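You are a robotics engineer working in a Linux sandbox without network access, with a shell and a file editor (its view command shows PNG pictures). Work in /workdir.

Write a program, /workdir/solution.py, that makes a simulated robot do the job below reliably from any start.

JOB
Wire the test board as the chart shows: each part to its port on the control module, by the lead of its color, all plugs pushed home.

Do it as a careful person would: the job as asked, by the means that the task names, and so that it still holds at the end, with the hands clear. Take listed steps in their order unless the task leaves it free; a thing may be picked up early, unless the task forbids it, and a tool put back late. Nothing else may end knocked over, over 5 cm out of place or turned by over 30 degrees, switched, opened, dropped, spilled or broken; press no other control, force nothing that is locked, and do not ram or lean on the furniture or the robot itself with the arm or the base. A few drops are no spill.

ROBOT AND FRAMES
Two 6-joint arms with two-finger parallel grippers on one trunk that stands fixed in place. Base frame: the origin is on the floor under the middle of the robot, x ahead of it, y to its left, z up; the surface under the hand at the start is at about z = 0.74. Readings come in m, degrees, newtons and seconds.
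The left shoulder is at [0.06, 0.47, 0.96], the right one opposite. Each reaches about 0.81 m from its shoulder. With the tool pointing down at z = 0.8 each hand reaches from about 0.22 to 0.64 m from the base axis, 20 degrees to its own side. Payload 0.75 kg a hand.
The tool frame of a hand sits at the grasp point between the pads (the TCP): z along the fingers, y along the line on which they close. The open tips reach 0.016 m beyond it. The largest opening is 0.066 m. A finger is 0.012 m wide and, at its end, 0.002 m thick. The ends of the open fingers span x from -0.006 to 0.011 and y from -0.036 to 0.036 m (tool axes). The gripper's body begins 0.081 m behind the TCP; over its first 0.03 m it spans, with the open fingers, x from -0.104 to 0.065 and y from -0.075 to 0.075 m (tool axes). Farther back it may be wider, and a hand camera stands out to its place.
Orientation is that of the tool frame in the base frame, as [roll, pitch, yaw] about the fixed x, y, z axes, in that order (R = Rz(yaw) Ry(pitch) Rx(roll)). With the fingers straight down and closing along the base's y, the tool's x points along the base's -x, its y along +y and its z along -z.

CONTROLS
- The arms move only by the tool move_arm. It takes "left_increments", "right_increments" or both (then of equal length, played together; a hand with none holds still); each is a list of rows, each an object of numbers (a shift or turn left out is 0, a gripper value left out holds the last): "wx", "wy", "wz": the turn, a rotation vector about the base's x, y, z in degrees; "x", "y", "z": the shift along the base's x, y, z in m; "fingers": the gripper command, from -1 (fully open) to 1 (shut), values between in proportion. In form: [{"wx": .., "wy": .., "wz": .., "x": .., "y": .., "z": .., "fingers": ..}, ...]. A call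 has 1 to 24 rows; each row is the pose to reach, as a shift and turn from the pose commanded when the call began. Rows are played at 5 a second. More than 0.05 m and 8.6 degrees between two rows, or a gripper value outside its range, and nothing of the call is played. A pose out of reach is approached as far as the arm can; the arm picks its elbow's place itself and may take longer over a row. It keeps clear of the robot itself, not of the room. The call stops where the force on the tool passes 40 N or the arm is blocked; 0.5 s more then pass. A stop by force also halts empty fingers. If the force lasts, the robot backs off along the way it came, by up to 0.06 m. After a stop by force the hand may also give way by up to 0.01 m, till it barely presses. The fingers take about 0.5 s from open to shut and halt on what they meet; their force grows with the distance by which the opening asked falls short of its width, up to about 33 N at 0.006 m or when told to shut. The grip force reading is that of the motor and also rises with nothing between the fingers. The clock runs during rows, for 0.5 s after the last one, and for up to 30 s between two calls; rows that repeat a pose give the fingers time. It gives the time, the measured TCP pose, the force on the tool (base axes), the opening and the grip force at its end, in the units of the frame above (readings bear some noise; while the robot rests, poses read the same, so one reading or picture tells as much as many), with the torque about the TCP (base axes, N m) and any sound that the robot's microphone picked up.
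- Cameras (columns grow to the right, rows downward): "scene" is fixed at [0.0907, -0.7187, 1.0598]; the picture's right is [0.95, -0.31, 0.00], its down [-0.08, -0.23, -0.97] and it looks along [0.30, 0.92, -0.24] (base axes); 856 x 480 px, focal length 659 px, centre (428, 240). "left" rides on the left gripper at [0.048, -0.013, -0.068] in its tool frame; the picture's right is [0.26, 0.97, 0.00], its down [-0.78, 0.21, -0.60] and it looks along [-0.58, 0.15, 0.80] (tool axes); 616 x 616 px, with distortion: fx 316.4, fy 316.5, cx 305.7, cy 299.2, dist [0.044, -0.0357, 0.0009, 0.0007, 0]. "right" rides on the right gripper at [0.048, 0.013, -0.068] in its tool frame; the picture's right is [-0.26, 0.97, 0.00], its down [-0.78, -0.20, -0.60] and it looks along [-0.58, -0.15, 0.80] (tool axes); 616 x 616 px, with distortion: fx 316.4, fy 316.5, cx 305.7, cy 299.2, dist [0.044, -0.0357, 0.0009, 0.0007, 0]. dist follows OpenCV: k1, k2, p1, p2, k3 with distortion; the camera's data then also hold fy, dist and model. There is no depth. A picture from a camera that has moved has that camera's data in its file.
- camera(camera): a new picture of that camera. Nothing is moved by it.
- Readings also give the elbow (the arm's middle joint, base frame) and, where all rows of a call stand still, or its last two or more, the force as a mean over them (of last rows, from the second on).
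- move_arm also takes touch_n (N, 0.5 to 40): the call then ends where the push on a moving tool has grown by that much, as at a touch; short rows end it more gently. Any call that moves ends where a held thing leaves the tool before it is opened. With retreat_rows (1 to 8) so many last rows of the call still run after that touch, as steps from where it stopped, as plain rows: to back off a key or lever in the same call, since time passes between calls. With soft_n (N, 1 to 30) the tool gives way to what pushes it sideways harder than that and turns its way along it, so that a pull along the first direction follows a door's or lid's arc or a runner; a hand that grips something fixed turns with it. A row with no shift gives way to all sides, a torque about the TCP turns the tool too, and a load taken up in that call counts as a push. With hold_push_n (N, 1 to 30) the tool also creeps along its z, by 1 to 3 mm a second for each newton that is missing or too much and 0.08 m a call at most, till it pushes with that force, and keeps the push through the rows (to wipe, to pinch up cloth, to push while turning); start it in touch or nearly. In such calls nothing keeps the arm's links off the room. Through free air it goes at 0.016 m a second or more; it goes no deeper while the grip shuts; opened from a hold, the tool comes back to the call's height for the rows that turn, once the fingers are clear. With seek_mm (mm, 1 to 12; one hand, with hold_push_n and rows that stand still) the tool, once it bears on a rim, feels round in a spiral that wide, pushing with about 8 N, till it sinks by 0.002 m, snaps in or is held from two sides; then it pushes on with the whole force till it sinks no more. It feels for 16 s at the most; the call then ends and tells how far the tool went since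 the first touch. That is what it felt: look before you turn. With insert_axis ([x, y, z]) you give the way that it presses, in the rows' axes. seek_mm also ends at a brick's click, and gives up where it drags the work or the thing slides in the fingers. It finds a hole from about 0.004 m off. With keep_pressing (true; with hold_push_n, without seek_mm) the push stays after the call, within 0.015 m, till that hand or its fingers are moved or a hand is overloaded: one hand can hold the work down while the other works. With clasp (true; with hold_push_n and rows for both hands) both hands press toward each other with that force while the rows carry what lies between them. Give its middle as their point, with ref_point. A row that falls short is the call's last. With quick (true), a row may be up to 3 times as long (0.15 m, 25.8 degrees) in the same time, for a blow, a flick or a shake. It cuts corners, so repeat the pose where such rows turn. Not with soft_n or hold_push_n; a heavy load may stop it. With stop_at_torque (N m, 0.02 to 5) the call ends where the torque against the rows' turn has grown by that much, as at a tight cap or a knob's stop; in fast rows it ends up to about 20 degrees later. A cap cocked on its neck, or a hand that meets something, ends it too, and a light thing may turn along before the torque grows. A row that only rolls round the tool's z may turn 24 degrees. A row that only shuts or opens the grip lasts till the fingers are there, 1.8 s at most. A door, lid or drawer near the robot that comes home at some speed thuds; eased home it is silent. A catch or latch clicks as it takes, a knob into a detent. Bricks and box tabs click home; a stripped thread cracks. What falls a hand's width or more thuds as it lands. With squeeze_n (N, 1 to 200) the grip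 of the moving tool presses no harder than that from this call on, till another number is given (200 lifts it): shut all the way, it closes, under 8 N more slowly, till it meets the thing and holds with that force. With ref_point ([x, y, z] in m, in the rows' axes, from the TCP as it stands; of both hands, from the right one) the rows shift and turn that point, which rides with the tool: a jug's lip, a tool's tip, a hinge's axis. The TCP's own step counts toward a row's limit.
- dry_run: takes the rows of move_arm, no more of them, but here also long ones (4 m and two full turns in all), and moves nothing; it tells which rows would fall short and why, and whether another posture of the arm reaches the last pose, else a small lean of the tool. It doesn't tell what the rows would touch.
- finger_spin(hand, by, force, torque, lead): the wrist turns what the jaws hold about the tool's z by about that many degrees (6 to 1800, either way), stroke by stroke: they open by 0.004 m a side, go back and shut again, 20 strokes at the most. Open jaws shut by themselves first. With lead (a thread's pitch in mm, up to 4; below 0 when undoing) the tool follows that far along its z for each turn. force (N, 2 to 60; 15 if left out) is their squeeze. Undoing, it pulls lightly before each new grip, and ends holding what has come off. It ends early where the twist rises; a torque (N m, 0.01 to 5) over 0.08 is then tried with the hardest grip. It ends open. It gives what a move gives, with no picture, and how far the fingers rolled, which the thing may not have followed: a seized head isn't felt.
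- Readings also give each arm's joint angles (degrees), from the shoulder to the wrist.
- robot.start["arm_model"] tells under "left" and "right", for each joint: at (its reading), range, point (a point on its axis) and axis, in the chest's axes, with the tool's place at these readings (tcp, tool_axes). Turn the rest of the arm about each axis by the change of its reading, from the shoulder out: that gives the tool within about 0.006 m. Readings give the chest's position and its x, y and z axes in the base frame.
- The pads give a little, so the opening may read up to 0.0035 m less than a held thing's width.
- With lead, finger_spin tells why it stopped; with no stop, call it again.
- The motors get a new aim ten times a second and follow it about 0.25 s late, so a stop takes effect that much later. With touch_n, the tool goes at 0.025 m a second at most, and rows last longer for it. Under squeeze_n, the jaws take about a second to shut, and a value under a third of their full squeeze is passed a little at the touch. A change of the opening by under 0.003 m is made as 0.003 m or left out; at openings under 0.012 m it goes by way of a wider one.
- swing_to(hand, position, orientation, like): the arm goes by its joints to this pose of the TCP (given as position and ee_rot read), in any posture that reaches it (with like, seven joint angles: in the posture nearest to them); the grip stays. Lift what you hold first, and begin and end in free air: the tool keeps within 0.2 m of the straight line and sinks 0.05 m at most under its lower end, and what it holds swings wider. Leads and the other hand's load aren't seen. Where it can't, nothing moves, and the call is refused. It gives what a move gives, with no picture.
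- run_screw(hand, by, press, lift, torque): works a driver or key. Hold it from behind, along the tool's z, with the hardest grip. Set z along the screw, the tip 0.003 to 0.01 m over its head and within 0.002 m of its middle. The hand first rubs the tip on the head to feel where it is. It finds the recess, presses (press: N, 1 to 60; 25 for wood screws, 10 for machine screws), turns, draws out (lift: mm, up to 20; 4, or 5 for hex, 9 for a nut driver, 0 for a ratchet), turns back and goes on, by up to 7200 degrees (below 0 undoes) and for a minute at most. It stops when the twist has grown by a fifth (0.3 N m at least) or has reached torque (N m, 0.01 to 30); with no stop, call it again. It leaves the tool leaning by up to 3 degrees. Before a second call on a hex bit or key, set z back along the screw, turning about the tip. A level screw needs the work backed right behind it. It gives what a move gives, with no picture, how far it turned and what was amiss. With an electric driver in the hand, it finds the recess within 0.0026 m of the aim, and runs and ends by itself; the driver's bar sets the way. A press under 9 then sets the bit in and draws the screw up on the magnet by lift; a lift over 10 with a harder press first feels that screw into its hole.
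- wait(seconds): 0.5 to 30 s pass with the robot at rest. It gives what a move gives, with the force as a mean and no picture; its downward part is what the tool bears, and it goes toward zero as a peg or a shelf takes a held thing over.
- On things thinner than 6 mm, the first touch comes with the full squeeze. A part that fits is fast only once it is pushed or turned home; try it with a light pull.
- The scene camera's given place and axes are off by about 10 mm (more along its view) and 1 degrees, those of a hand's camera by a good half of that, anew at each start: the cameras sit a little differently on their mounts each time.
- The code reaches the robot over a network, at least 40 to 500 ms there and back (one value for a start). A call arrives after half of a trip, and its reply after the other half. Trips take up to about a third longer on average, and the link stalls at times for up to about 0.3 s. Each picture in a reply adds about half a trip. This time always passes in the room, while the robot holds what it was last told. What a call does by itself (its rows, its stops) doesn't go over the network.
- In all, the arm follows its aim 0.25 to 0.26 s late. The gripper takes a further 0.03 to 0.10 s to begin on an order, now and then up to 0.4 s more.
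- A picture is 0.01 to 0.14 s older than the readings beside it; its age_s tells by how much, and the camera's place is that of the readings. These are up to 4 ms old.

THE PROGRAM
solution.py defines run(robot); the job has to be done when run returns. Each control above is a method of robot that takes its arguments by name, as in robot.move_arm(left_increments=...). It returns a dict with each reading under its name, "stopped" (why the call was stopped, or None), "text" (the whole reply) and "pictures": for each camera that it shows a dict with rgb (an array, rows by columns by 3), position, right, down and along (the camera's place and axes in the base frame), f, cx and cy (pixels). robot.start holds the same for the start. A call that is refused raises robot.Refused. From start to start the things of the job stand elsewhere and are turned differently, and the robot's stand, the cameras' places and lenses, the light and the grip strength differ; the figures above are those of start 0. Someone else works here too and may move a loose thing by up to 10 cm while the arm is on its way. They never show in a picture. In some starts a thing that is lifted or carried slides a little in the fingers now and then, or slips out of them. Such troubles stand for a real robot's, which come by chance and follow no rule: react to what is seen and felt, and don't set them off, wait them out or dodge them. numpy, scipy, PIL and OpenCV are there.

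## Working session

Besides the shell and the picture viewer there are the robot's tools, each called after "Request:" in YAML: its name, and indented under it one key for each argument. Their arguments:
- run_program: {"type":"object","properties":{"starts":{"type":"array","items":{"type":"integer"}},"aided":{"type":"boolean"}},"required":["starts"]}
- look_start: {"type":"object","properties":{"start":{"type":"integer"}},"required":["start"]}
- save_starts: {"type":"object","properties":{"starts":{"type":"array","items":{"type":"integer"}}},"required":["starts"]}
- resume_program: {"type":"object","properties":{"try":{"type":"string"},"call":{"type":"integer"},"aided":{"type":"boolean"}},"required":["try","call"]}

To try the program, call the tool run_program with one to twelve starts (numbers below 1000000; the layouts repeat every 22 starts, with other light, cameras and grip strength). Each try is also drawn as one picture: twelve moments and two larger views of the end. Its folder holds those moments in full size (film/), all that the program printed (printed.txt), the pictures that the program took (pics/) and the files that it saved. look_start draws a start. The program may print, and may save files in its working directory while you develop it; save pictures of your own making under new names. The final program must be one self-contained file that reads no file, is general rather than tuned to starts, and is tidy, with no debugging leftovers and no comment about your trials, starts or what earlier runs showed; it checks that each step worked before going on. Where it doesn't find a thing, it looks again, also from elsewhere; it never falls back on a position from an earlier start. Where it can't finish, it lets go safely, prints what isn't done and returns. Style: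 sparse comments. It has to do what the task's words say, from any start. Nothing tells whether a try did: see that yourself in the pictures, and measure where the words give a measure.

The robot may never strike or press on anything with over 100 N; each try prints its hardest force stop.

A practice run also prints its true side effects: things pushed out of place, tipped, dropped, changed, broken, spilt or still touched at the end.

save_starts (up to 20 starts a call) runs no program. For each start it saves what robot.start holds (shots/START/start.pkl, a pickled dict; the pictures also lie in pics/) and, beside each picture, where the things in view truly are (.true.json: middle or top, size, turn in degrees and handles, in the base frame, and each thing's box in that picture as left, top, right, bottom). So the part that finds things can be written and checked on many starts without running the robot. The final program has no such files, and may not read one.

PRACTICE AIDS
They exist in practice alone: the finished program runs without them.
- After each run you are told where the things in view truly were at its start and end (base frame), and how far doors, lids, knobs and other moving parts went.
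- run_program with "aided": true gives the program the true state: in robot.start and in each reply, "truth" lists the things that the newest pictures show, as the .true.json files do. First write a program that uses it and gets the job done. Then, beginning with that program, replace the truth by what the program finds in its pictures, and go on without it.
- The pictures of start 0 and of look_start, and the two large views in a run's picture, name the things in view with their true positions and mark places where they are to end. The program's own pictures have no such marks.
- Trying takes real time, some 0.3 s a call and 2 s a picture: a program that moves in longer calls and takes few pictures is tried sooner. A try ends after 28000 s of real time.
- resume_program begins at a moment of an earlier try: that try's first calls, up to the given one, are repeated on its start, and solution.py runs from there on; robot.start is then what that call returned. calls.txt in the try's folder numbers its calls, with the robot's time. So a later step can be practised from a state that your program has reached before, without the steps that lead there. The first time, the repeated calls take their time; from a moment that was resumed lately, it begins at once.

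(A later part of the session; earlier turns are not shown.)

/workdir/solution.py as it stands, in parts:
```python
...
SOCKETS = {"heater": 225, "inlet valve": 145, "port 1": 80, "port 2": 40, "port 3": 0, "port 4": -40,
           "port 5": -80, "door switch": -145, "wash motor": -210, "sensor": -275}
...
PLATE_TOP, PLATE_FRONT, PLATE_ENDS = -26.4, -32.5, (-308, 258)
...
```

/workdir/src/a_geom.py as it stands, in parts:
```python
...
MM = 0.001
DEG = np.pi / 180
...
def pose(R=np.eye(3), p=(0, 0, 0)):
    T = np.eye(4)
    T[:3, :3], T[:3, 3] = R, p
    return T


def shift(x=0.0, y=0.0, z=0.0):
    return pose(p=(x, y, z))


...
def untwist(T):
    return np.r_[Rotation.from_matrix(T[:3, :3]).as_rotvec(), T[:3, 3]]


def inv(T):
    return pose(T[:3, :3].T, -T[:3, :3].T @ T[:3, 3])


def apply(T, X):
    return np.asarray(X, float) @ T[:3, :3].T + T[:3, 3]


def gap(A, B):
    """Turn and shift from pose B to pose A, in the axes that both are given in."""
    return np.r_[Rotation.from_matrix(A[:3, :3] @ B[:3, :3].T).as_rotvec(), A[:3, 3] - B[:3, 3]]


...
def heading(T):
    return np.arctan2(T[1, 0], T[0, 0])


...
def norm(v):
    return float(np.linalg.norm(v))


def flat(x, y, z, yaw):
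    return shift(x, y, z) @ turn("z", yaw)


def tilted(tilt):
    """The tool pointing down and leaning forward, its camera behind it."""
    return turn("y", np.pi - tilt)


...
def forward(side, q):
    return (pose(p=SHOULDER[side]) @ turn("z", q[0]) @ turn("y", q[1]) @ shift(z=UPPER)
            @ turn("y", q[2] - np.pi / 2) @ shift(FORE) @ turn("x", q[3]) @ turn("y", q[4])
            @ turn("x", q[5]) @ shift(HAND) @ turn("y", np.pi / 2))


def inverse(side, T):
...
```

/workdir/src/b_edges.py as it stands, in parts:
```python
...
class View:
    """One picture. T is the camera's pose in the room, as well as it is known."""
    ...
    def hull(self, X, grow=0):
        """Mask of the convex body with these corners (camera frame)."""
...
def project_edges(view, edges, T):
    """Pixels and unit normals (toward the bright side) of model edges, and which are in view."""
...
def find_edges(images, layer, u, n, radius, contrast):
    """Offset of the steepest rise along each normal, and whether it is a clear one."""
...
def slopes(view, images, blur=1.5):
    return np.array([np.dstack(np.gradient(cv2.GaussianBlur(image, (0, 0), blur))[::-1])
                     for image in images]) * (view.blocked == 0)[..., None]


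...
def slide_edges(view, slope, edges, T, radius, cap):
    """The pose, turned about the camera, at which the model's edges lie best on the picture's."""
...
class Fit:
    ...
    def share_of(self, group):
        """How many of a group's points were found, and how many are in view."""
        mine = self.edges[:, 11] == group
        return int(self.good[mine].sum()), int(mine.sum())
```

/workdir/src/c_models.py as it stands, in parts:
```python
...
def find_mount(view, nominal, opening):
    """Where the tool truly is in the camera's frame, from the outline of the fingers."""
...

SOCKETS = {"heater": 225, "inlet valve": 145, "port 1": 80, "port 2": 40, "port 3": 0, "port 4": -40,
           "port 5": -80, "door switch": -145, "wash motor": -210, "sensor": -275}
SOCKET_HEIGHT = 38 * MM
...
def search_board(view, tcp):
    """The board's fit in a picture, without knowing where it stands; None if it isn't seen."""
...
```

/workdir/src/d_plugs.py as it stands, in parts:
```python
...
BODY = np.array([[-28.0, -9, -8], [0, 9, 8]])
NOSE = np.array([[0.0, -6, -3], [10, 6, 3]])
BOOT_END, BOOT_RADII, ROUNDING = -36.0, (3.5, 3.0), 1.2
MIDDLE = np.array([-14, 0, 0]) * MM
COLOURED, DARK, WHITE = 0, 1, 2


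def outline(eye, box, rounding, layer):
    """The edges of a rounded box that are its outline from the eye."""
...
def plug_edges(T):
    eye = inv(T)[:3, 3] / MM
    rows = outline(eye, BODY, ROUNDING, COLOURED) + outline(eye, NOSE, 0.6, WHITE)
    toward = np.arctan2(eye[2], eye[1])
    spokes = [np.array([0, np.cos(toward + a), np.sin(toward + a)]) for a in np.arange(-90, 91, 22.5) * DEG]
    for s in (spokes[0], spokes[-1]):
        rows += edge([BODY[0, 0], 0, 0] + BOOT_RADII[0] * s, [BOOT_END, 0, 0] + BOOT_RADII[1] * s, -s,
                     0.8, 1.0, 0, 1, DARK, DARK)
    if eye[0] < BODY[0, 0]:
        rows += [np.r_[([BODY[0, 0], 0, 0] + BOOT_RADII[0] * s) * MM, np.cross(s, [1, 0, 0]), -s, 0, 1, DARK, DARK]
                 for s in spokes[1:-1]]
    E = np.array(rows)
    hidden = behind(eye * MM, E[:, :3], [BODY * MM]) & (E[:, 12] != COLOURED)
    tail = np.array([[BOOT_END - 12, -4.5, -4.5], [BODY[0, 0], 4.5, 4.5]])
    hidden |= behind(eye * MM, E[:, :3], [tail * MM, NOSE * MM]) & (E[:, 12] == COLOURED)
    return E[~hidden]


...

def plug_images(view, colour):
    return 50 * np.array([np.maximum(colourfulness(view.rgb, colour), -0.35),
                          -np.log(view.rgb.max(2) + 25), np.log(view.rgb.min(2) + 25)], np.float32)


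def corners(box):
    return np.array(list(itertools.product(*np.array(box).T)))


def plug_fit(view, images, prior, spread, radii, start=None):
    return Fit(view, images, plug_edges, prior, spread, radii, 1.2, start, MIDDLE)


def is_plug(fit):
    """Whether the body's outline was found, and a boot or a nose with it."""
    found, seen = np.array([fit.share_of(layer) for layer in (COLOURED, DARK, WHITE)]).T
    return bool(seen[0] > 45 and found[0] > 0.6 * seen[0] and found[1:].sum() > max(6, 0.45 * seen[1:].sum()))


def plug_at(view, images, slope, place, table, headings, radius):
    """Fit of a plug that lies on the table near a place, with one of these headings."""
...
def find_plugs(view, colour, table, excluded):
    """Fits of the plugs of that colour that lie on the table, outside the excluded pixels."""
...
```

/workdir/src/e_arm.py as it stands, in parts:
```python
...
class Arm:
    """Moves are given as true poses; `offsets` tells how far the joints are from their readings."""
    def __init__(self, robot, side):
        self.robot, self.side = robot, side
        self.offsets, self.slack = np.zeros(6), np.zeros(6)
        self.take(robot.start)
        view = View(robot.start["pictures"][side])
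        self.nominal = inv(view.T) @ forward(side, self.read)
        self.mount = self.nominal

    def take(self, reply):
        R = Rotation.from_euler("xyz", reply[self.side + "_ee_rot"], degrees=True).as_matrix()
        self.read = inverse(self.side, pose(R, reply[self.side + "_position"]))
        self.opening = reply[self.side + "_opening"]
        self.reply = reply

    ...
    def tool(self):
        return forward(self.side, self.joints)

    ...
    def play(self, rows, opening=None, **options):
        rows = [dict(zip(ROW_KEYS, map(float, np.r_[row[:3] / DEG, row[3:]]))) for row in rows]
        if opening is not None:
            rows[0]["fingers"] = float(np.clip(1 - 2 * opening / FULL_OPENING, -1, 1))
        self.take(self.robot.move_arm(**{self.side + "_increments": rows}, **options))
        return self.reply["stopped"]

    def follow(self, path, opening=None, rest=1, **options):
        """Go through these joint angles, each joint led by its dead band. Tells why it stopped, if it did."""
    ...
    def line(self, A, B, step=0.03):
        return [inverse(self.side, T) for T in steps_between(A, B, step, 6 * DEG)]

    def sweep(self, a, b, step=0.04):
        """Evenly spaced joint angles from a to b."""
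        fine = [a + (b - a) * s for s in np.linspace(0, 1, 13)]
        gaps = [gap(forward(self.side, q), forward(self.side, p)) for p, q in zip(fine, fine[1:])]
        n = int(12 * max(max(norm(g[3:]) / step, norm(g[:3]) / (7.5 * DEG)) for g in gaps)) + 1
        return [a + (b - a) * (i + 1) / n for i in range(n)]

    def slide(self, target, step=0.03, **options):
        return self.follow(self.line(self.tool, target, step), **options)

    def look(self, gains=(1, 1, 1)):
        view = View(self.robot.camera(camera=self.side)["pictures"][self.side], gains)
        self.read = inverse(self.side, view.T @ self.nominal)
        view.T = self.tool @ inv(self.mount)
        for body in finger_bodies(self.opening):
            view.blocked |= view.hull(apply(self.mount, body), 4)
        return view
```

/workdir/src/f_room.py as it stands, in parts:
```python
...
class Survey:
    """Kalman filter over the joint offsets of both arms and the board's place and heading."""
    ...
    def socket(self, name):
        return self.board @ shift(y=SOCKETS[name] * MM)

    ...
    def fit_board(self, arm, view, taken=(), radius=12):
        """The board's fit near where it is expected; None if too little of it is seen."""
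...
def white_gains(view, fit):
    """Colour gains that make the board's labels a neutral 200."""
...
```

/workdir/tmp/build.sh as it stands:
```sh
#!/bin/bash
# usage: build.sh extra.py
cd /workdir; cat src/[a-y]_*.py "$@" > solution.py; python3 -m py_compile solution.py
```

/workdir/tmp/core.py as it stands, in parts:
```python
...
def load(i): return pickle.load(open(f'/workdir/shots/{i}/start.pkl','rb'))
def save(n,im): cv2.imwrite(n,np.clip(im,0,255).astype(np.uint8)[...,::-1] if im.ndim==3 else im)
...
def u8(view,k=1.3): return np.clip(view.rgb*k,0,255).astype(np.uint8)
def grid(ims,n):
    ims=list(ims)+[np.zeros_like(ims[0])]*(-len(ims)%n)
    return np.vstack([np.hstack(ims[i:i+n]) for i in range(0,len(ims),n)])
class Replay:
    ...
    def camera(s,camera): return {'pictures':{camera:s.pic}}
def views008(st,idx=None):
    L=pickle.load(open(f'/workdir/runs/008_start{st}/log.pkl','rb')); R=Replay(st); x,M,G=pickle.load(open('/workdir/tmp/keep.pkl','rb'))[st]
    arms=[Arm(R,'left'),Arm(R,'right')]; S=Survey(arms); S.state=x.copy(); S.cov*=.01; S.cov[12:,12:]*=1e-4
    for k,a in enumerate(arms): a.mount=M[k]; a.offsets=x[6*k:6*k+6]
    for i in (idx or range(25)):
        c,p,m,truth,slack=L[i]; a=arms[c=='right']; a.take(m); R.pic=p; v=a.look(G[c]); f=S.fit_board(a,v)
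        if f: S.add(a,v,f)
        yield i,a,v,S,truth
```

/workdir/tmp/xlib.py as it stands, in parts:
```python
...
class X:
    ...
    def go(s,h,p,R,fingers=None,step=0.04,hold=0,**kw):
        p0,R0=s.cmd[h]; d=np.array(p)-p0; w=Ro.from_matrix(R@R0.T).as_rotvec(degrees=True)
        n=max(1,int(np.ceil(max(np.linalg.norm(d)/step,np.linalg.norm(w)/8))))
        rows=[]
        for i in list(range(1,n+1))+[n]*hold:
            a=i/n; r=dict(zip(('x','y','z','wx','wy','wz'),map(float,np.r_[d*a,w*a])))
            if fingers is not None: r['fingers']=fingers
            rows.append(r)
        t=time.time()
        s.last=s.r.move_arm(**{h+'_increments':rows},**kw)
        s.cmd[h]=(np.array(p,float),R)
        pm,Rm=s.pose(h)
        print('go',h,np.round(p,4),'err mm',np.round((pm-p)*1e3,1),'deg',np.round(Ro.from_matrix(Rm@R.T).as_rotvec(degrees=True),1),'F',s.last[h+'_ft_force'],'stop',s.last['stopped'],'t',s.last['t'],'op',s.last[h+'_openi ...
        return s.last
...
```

View /workdir/tmp/z.png

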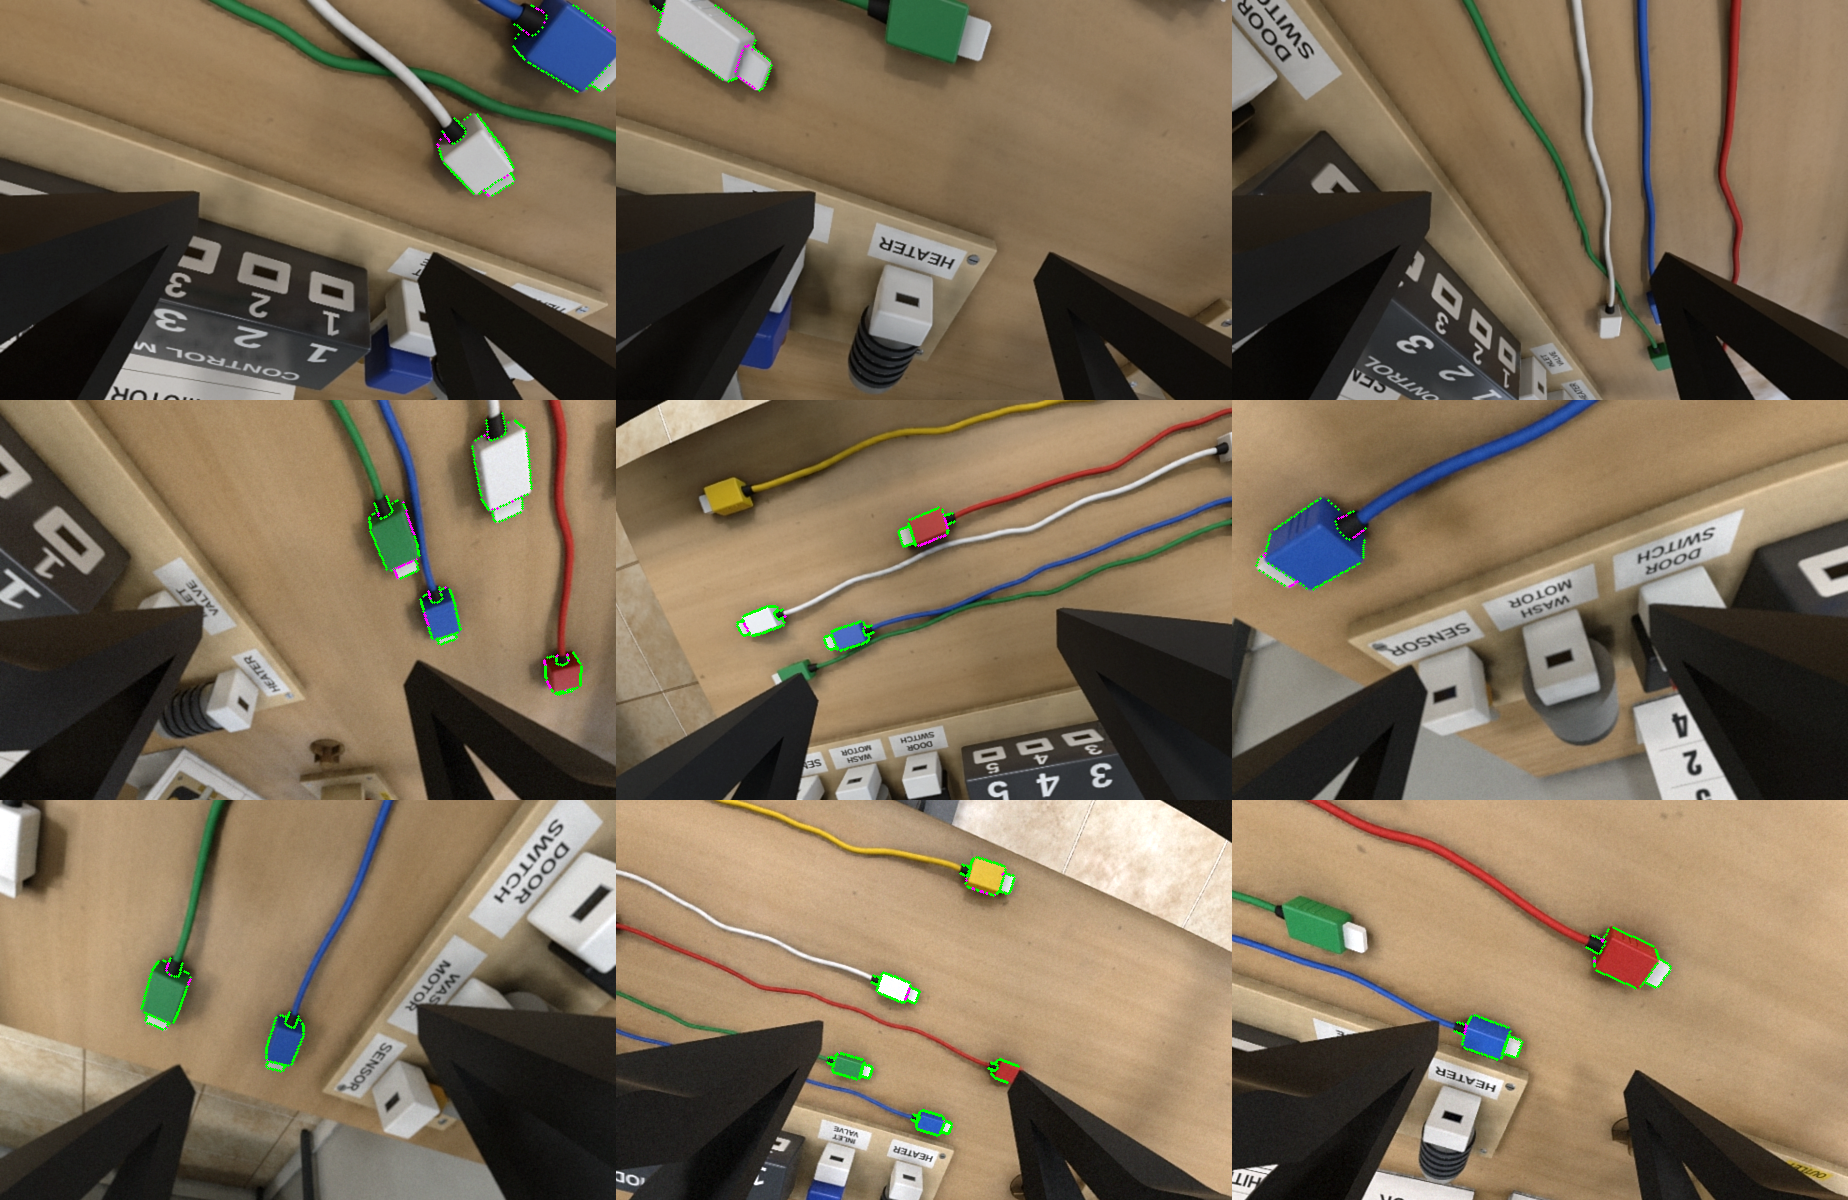

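```bash
cd /workdir; python3 - <<'E'
s=open('src/d_plugs.py').read()
a=s.index('def plug_images'); b=s.index('def corners')
s=s[:a]+'''def plug_images(view, colour):
    return np.array([view.rgb @ np.float32(CONTRASTS[colour]), -0.5 * view.rgb.max(2), 0.5 * view.rgb.min(2)])


'''+s[b:]
s=s.replace('''COLOURED, DARK, WHITE = 0, 1, 2
''','''COLOURED, DARK, WHITE = 0, 1, 2
CONTRASTS = {"red": (0.54, -1, 0.46), "green": (-0.65, 1, -0.3), "blue": (-0.5, 0, 0.8),
             "yellow": (0, 0.68, -0.8), "white": (-0.4, 0, 0.9)}
''')
open('src/d_plugs.py','w').write(s)
E
cd tmp; cat > pg.py <<'E'
from core import *
import core
K=pickle.load(open('close.pkl','rb')); obs=[]
for st,i,c,d,T,tb in K:
    v=View.__new__(View); v.__dict__=d; obs.append((c,v,T,tb))
L=pickle.load(open('/workdir/runs/005_start0/log.pkl','rb'))
x,M,G=pickle.load(open('keep.pkl','rb'))[0]; R=Replay(0); a=Arm(R,'left'); a.mount=M[0]; a.offsets=x[:6]; tb=x[14]-.038
for i in (1,2):
    a.take(L[i][3]); R.pic=L[i][2]['pictures']['left']; v=a.look(G['left']); f=find_plugs(v,'red',tb,np.zeros((616,616),bool))[0]; obs.append(('red',v,f.T,tb))
    print(untwist(v.T@f.T)*[57.3,57.3,57.3,1e3,1e3,1e3],tb,untwist(inv(a.mount)@f.T)[3:]*1e3)
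def setp(p):
    core.BODY[:]=[[-p[0],-9,-p[1]],[0,9,p[1]]]; core.NOSE[:]=[[0,-p[2],-p[3]],[p[4],p[2],p[3]]]; core.BOOT_END=-p[0]-p[5]; core.BOOT_RADII=(p[6],p[7]); core.ROUNDING=p[8]
p=np.array([28,8,6,3,10,8,3.5,3,1.2]); IM=[plug_images(v,c) for c,v,T,tb in obs]
def cost(p,pr=0):
    setp(p); r=[]; Z={}
    for (c,v,T,tb),im in zip(obs,IM):
        f=plug_fit(v,im,T,[3*DEG,3*DEG,10*DEG,5*MM,5*MM,10*MM],(3,2,2)); u,n,seen=project_edges(v,f.edges,f.T); off,ok=find_edges(im,f.edges[:,12],u,n,2,1.2)
        r.append(np.where(ok,np.minimum(abs(off),1.2),1.2).mean()); Z.setdefault(c,[]).append((apply(v.T@f.T,MIDDLE)[2]-tb)*1e3)
    if pr: print({c:(np.round(np.mean(z),1),np.round(np.std(z),1),len(z)) for c,z in Z.items()},np.round(r[-2:],2))
    return np.mean(r)
best=cost(p,1); print(best,len(obs))
for step in (.5,.25,.12):
    for j in range(9):
        for sg in (1,-1):
            while True:
                q=p.copy(); q[j]+=sg*step*(2 if j in (0,4) else 1); c=cost(q) if j!=5 and q[8]>0 else 9
                if c<best-3e-4: best,p=c,q
                else: break
    print(p,best)
cost(p,1)
ims=[]
for (c,v,T,tb),im in list(zip(obs,IM))[-2:]+list(zip(obs,IM))[:6]:
    f=plug_fit(v,im,T,[3*DEG,3*DEG,10*DEG,5*MM,5*MM,10*MM],(3,2,2)); u=project_edges(v,f.edges,f.T)[0]; m=np.clip(u.mean(0).astype(int)-80,0,456); I=cv2.resize(u8(v,1)[m[1]:m[1]+160,m[0]:m[0]+160],None,fx=3,fy=3,interpolation=cv2.INTER_CUBIC)
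    for q,g in zip((u-m+.5)*3-.5,f.good): cv2.circle(I,tuple(np.round(q).astype(int)),1,(0,255,0) if g else (255,0,255),-1)
    ims.append(I)
save('z.png',grid(ims,4))
E
python3 pg.py
```

```text
[ -0.34   0.44  88.26 320.08 405.76 745.09] 0.7356514799733794 [ 5.31 -1.02 40.82]
[ -0.27   1.24  88.46 320.11 405.77 745.66] 0.7356514799733794 [-4.17 -1.66 13.36]
{'blue': (np.float64(7.7), np.float64(1.0), 7), 'green': (np.float64(7.5), np.float64(0.7), 5), 'white': (np.float64(8.7), np.float64(1.4), 4), 'red': (np.float64(9.1), np.float64(1.3), 3)} [0.32 0.4 ]
0.33478828620450585 19
[28.   8.   6.5  3.  10.   8.   4.   3.   1.2] 0.29249144922001585
[28.    8.    6.25  3.   10.    8.    4.    3.    1.2 ] 0.2619909998950174
[28.    8.    6.25  3.12 10.    8.    4.12  3.    1.2 ] 0.25966952865379184
{'blue': (np.float64(7.5), np.float64(0.8), 7), 'green': (np.float64(7.4), np.float64(0.8), 5), 'white': (np.float64(8.5), np.float64(1.4), 4), 'red': (np.float64(8.6), np.float64(1.2), 3)} [0.23 0.34]
```

View /workdir/tmp/z.png

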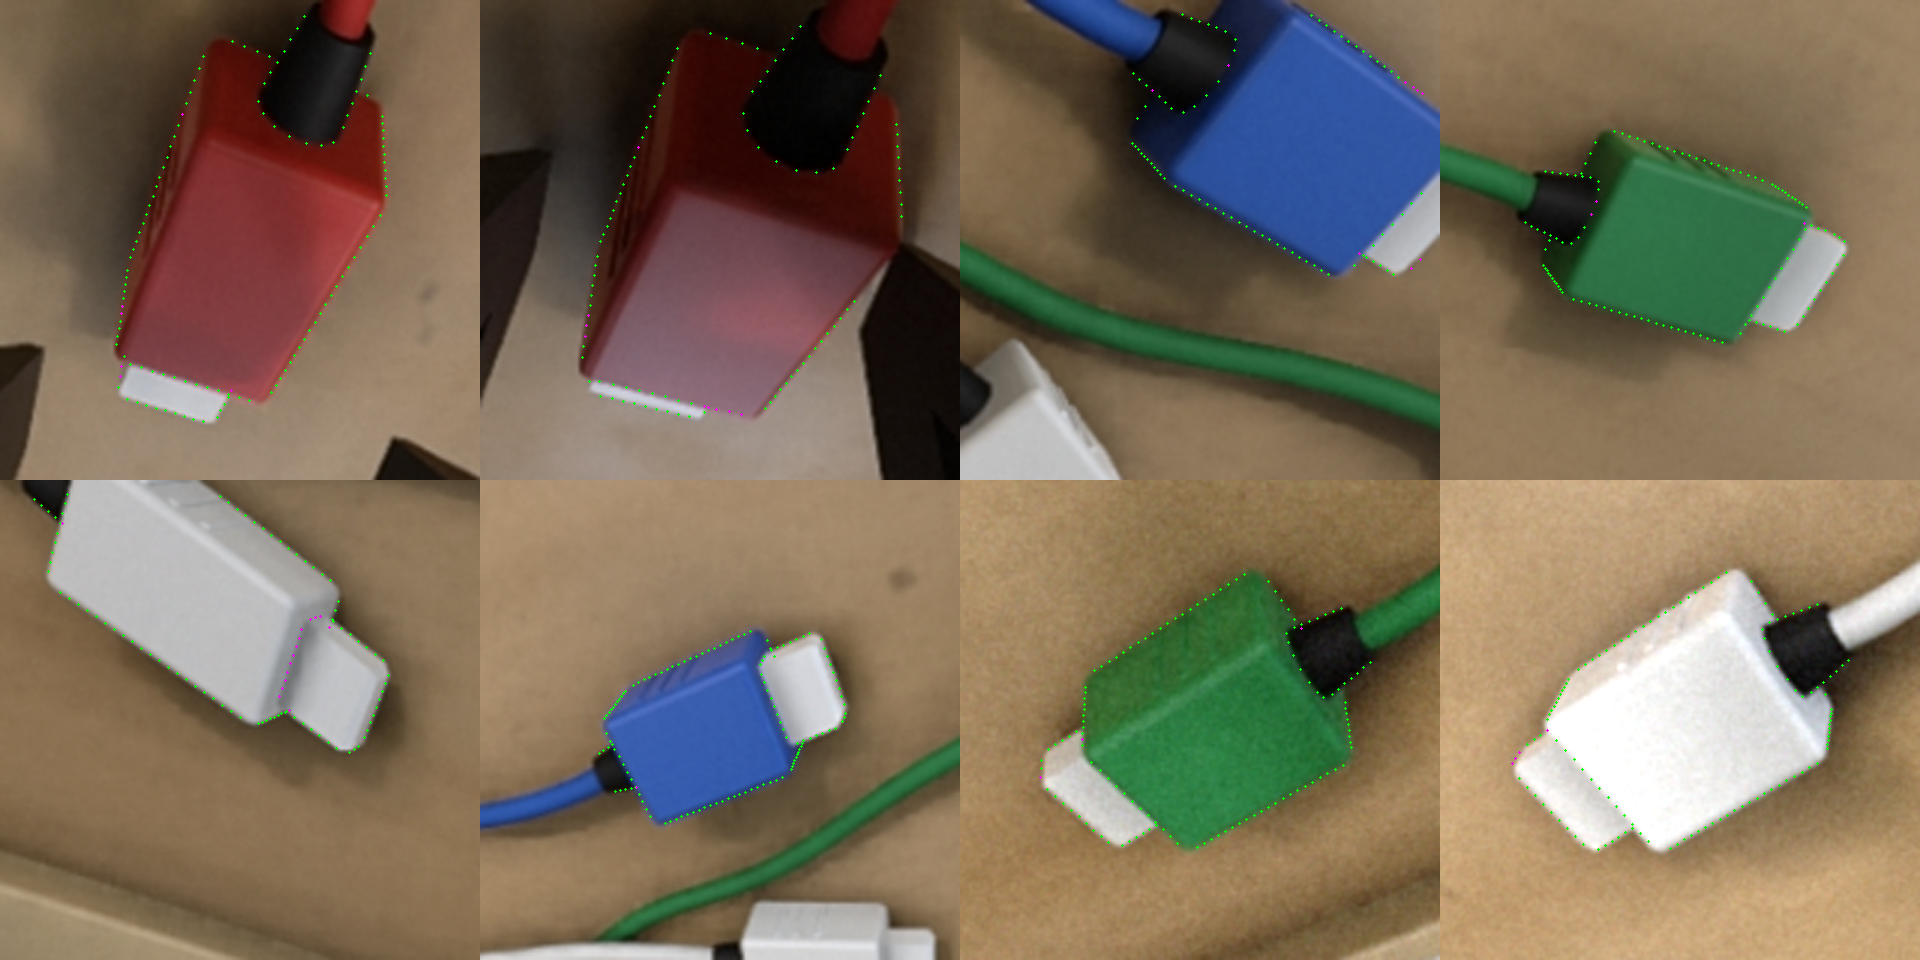

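```bash
cd /workdir; python3 - <<'E'
s=open('src/d_plugs.py').read()
s=s.replace("[[0.0, -6, -3], [10, 6, 3]]","[[0.0, -6.3, -3.15], [10, 6.3, 3.15]]").replace("(3.5, 3.0), 1.2","(4.1, 3.0), 1.2").replace("outline(eye, NOSE, 0.6, WHITE)","outline(eye, NOSE, 0.8, WHITE)")
open('src/d_plugs.py','w').write(s)
s=open('src/e_arm.py').read()
s=s.replace('''    def look(self, gains=(1, 1, 1)):
        view = View(self.robot.camera(camera=self.side)["pictures"][self.side], gains)
''','''    def travel(self, target, height, opening=None):
        """Rise to a height, cross over by the joints and come down on the target."""
        start, end = (shift(z=max(0, height - T[2, 3])) @ T for T in (self.tool, target))
        path = self.line(self.tool, start, 0.035) if start[2, 3] > self.tool[2, 3] + MM else []
        for q in self.sweep(inverse(self.side, start), inverse(self.side, end)):
            T = forward(self.side, q)
            path.append(inverse(self.side, shift(z=height - T[2, 3]) @ T) if T[2, 3] < height - MM else q)
        if end[2, 3] > target[2, 3] + MM:
            path += self.line(end, target)
        return self.follow(path, opening)

    def grip(self, opening):
        return self.play([np.zeros(6)] * 4, opening)

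    def look(self):
        view = View(self.robot.camera(camera=self.side)["pictures"][self.side], self.gains)
''').replace("        self.mount = self.nominal\n","        self.mount, self.gains = self.nominal, np.ones(3)\n")
open('src/e_arm.py','w').write(s)
s=open('tmp/core.py').read()
s=s.replace("v=a.look(G[c])","a.gains=G[c]; v=a.look()")
open('tmp/core.py','w').write(s)
E
cat > tmp/hooks.py <<'E'

# ---- development hooks
import pickle as _pk, time as _tm
np.set_printoptions(suppress=True,precision=2,linewidth=200)
LOG=[]; U=np.array([57.3,57.3,57.3,1e3,1e3,1e3])
class Spy:
    def __init__(s,robot): s.r=robot; s.start=robot.start; s.Refused=robot.Refused; s.n=0; s.np=0; s.truth=None
    def __getattr__(s,name):
        def call(**kw):
            r=getattr(s.r,name)(**kw); s.n+=1
            e={k:v for k,v in r.items() if k!='pictures'}
            if name=='camera':
                p=dict(r['pictures'][kw['camera']]); p['png']=cv2.imencode('.png',p.pop('rgb'))[1]; e['pic']=p; s.truth=r.get('truth')
                print(f'   [call {s.n} pic {s.np} {kw["camera"]}]'); s.np+=1
            elif r['stopped'] or 'reach' in r['text']: print(f'   [call {s.n}]',r['stopped'],r['text'][:300].replace('\n',' '))
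            LOG.append((name,kw,e)); return r
        return call
def dump(): _pk.dump(LOG,open('log.pkl','wb'))
E
cat > tmp/x_ins.py <<'E'

def stance(x,y,z,yaw,tilt): return flat(x,y,z,yaw*DEG)@tilted(tilt*DEG)
PAD=np.array([3.7,0,11.5])*MM
def grasp(tilt): return shift(-15.5*MM,0,0.5*MM)@tilted(tilt*DEG)@pose(p=-PAD)
def run(robot):
    try: work(Spy(robot))
    finally: dump()
def work(robot):
    arms=[Arm(robot,'left'),Arm(robot,'right')]; S=Survey(arms); L,R=arms; taken=[]
    for a in arms: a.mount=find_mount(View(robot.start['pictures'][a.side]),a.nominal,a.opening).T
    park={'left':stance(.33,.45,1.0,0,0),'right':stance(.33,-.42,1.0,0,0)}
    def see(a,radius=12):
        v=a.look(); f=S.fit_board(a,v,taken,radius); ok=f is not None and S.add(a,v,f)
        return v,(f if ok else None)
    R.travel(park['right'],.9)
    for a,vs in ((L,[(.42,.14,.90,0,45),(.40,.05,.87,45,10),(.38,.28,.88,-40,20)]),(R,[(.42,-.02,.90,0,45),(.38,-.1,.87,-40,15),(.36,-.05,.87,60,30)])):
        a.travel(stance(*vs[0]),.87); v=a.look(); f=search_board(v,a.mount[:3,3]); S.add(a,v,f); a.gains=white_gains(v,f)
        for p in vs[1:]: a.travel(stance(*p),.86); see(a,24)
        a.travel(park[a.side],.87)
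    print('board',S.state[12:])
    def excl(v): return v.hull(apply(inv(v.T)@S.board,corners([[PLATE_FRONT,PLATE_ENDS[0],-38],[250,PLATE_ENDS[1],PLATE_TOP]])*MM))>0
    def job(a,colour,end,sock,tilt,push,seek,off=(0,0)):
        print('=====',a.side,colour,end,sock,tilt,push,seek,off)
        a.travel(stance(.35,.25 if end>0 and a is L else .1 if a is L else -.08,1.0,0,-15),.87,.066); v,_=see(a)
        ps=[v.T@f.T for f in find_plugs(v,colour,S.table,excl(v))]
        ps=[P for P in ps if all(norm(P[:2,3]-S.socket(s)[:2,3])>.07 for s in taken)]
        print('plugs',[untwist(P)*U for P in ps])
        if not ps: return
        P=max(ps,key=lambda P:P[1,3]*end); G=grasp(tilt); P=flat(*P[:3,3],heading(P))
        a.travel(shift(z=.045)@P@G,.85,.032)
        for h in (.018,0):
            v=a.look(); im=plug_images(v,colour); f=plug_at(v,im,slopes(v,im),apply(P,MIDDLE),S.table,heading(P)+np.arange(-12,13,6)*DEG,.008)
            P2=v.T@f.T; print('hover',round(f.share,2),is_plug(f),gap(P2,P)*U); P=flat(*P2[:3,3],heading(P2))
            a.slide(shift(z=h)@P@G,.008); print('  miss',gap(a.tool,shift(z=h)@P@G)*U)
        a.grip(0); print('grip',a.opening,a.reply[a.side+'_finger_force'])
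        held=a.mount@inv(G)
        def inhand(v,held,spread):
            b=v.blocked; v.blocked=np.zeros_like(b); im=plug_images(v,colour)
            f=plug_fit(v,im,held,spread,(8,6,4,3,2,2),slide_edges(v,slopes(v,im),plug_edges(held),held,14,4)); v.blocked=b
            print('inhand',round(f.share,2),[f.share_of(k) for k in range(3)],untwist(G@inv(a.mount)@f.T)*U); return f.T
        loose=[1.5*DEG,4*DEG,1.5*DEG,3*MM,1.5*MM,3*MM]
        a.slide(shift(z=.06)@a.tool); held=inhand(a.look(),held,loose)
        def goal(d,sockT=None): return (S.socket(sock) if sockT is None else sockT)@shift(-d,off[0]*MM,off[1]*MM)@inv(held)@a.mount
        a.travel(goal(.034),.85)
        for d in (.022,.013,None):
            v=a.look(); held=inhand(v,held,loose)
            v.blocked|=v.hull(apply(held,np.r_[corners(BODY),corners(NOSE),corners([[-50,-4,-4],[-28,4,4]])]*MM),3)
            f=S.fit_board(a,v,taken)
            if f: S.add(a,v,f); sockT=v.T@f.T@shift(y=SOCKETS[sock]*MM)
            else: sockT=S.socket(sock)
            print('board',f and (f.count,round(f.share,2),f.share_of(list(SOCKETS).index(sock))),'plug in socket frame',untwist(inv(sockT)@v.T@held)*U)
            if d: a.slide(goal(d,sockT),.004); print('  miss',gap(a.tool,goal(d,sockT))*U)
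        ax=[float(x) for x in sockT[:3,0]]
        a.play([np.zeros(6)]*3,hold_push_n=push,seek_mm=seek,insert_axis=ax); print(a.reply['text'])
        print('by joints',untwist(inv(sockT)@a.tool@inv(a.mount)@held)*U)
        v=a.look(); held=inhand(v,held,loose); print('seen',untwist(inv(sockT)@v.T@held)*U)
        a.grip(.027); a.look(); a.slack[:]=0
        a.slide(shift(z=.05)@a.tool); taken.append(sock); see(a)
        a.travel(S.socket(sock)@shift(-.01,0,.09)@tilted(0),.85,.066); see(a)
        print([t for t in robot.truth or [] if t['name']==colour+' plug'], S.socket(sock)[:3,3]*1e3)
    job(L,'green',1,'port 2',22,30,4)
    L.travel(park['left'],.87)
    job(R,'green',-1,'wash motor',22,30,4)
    R.travel(park['right'],.87)
    job(L,'red',1,'heater',12,30,4,(2,0))
    job(L,'blue',1,'inlet valve',15,20,4,(0,2))
    L.travel(park['left'],.87); robot.camera(camera='scene')
E
tmp/build.sh tmp/hooks.py tmp/x_ins.py
```

```text
(no output)
```

Request:
run_program:
  starts: [0]
  aided: true

```text
start 0: the program ran to its end; ended at 218 s after 115 calls; force stops 2, the hardest at 40 N; side effects: none; picture: runs/009_start0/film.png
truly, at the start (base frame, m): yellow lead middle [0.215, 0.031, 0.743]; yellow plug middle [0.212, 0.237, 0.748], turned 1.0 degrees; yellow plug middle [0.217, -0.175, 0.748], turned -179.0 degrees; red lead middle [0.318, 0.19, 0.743]; red plug middle [0.332, 0.396, 0.748], turned -3.0 degrees; red plug middle [0.308, -0.015, 0.748], turned 176.0 degrees; white lead middle [0.384, 0.036, 0.743]; white plug middle [0.42, 0.238, 0.748], turned -19.0 degrees; white plug middle [0.388, -0.168, 0.748], turned -176.0 degrees; blue lead middle [0.349, 0.033, 0.743]; blue plug middle [0.373, 0.237, 0.748], turned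 0.0 degrees; blue plug middle [0.33, -0.172, 0.748], turned 179.0 degrees; green lead middle [0.407, 0.114, 0.743]; green plug middle [0.386, 0.319, 0.748], turned 6.0 degrees; green plug middle [0.428, -0.091, 0.748], turned -174.0 degrees; thumb nut middle [0.51, 0.591, 0.864], turned -90.0 degrees
truly, at the end (base frame, m): yellow lead middle [0.215, 0.031, 0.743]; yellow plug middle [0.212, 0.237, 0.748], turned 1.0 degrees; yellow plug middle [0.217, -0.175, 0.748], turned -179.0 degrees; red lead middle [0.357, 0.228, 0.752]; red plug middle [0.491, 0.345, 0.78], turned -90.0 degrees; red plug middle [0.308, 0.036, 0.748], turned 179.0 degrees; white lead middle [0.376, 0.036, 0.745]; white plug middle [0.42, 0.235, 0.748], turned -21.0 degrees; white plug middle [0.387, -0.166, 0.748], turned -168.0 degrees; blue lead middle [0.366, 0.14, 0.754]; blue plug middle [0.487, 0.265, 0.781], turned -90.0 degrees; blue plug middle [0.337, -0.057, 0.748], turned -177.0 degrees; green lead middle [0.39, 0.043, 0.753]; green plug middle [0.491, 0.16, 0.78], turned -89.0 degrees; green plug middle [0.424, -0.144, 0.748], turned -161.0 degrees; thumb nut middle [0.51, 0.591, 0.864], turned -90.0 degrees
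10, 13)] [ 0.02 -0.65  0.44  1.04  0.29  1.7 ]
board (96, 0.84, (18, 18)) plug in socket frame [ -0.    -0.28   0.01 -22.58  -0.79   3.2 ]
  miss [ 0.07  0.06 -0.21  0.75 -0.03  0.09]
   [call 105 pic 45 left]
inhand 0.66 [(43, 80), (21, 21), (11, 13)] [ 0.52 -0.22  0.59  0.95  0.38  1.53]
board (94, 0.75, (0, 0)) plug in socket frame [  0.6    0.36  -0.   -13.14  -0.05   2.77]
   [call 106] stopped in row 3 (left hand): it sank and bears again, or is held from two sides; the commanded pose is now the measured one t: 207.1 left_position: [0.4781, 0.2603, 0.7945] left_ee_rot: [179.7, 13.1, 174.7] left_ft_force: [-3.1, 1.9, 3.6] left_mean force: [-14.97, 4.79, 4.51] left_ft_torque: [-0.22, -0.29, 0.04] left_opening: 0.0167 left_finger_force: 33.1 left_joint angles: [29.0, 30.3, 0.0, 101.5, -9.2, 36.7, 30.6] lef
t: 207.1
left_position: [0.4781, 0.2603, 0.7945]
left_ee_rot: [179.7, 13.1, 174.7]
left_ft_force: [-3.1, 1.9, 3.6]
left_mean force: [-14.97, 4.79, 4.51]
left_ft_torque: [-0.22, -0.29, 0.04]
left_opening: 0.0167
left_finger_force: 33.1
left_joint angles: [29.0, 30.3, 0.0, 101.5, -9.2, 36.7, 30.6]
left_elbow: [0.2371, 0.3719, 1.189]
right_position: [0.3241, -0.4309, 1.006]
right_ee_rot: [-177.2, -0.1, -176.7]
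right_ft_force: [-0.5, 0.3, -0.2]
right_mean force: [0.14, 0.1, 0.03]
right_ft_torque: [0.0, -0.01, -0.02]
right_opening: 0.0661
right_finger_force: 0.1
right_joint angles: [10.5, -16.0, 0.0, 117.4, -2.8, 79.2, 7.6]
right_elbow: [0.0351, -0.4751, 1.2651]
left joints allow a turn about the tool's z of: [200.0, -140.0]
the left tool went since the first touch: [0.0056, 0.0, 0.0008]
chest position: [-0.0001, -0.0, 0.9601]
chest axes: [[1.0, 0.0, 0.0001], [0.0, 1.0, 0.0], [-0.0001, 0.0, 1.0]]
stops so far: 2, the hardest at 40 N
stopped in row 3 (left hand): it sank and bears again, or is held from two sides; the commanded pose is now the measured one
by joints [ 1.39  4.88  0.4  -3.15 -0.09  0.83]
   [call 107 pic 46 left]
inhand 0.63 [(52, 80), (19, 21), (0, 12)] [-0.36  1.22  0.84  0.93  0.55  0.93]
seen [ 0.54  6.31  0.78 -3.28 -0.16  0.16]
   [call 109 pic 47 left]
   [call 111 pic 48 left]
   [call 113 pic 49 left]
[{'name': 'blue plug', 'centre': [0.487, 0.265, 0.781], 'size': [0.018, 0.016, 0.038], 'yaw': -90.0, 'tilt': 87, 'foot_top_z': [0.772, 0.79]}, {'name': 'blue plug', 'centre': [0.337, -0.057, 0.748], 'size': [0.018, 0.016, 0.038], 'yaw': -177.0, 'tilt': 90, 'foot_top_z': [0.74, 0.756]}] [488.32 270.35 773.37]
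   [call 115 pic 50 scene]
```

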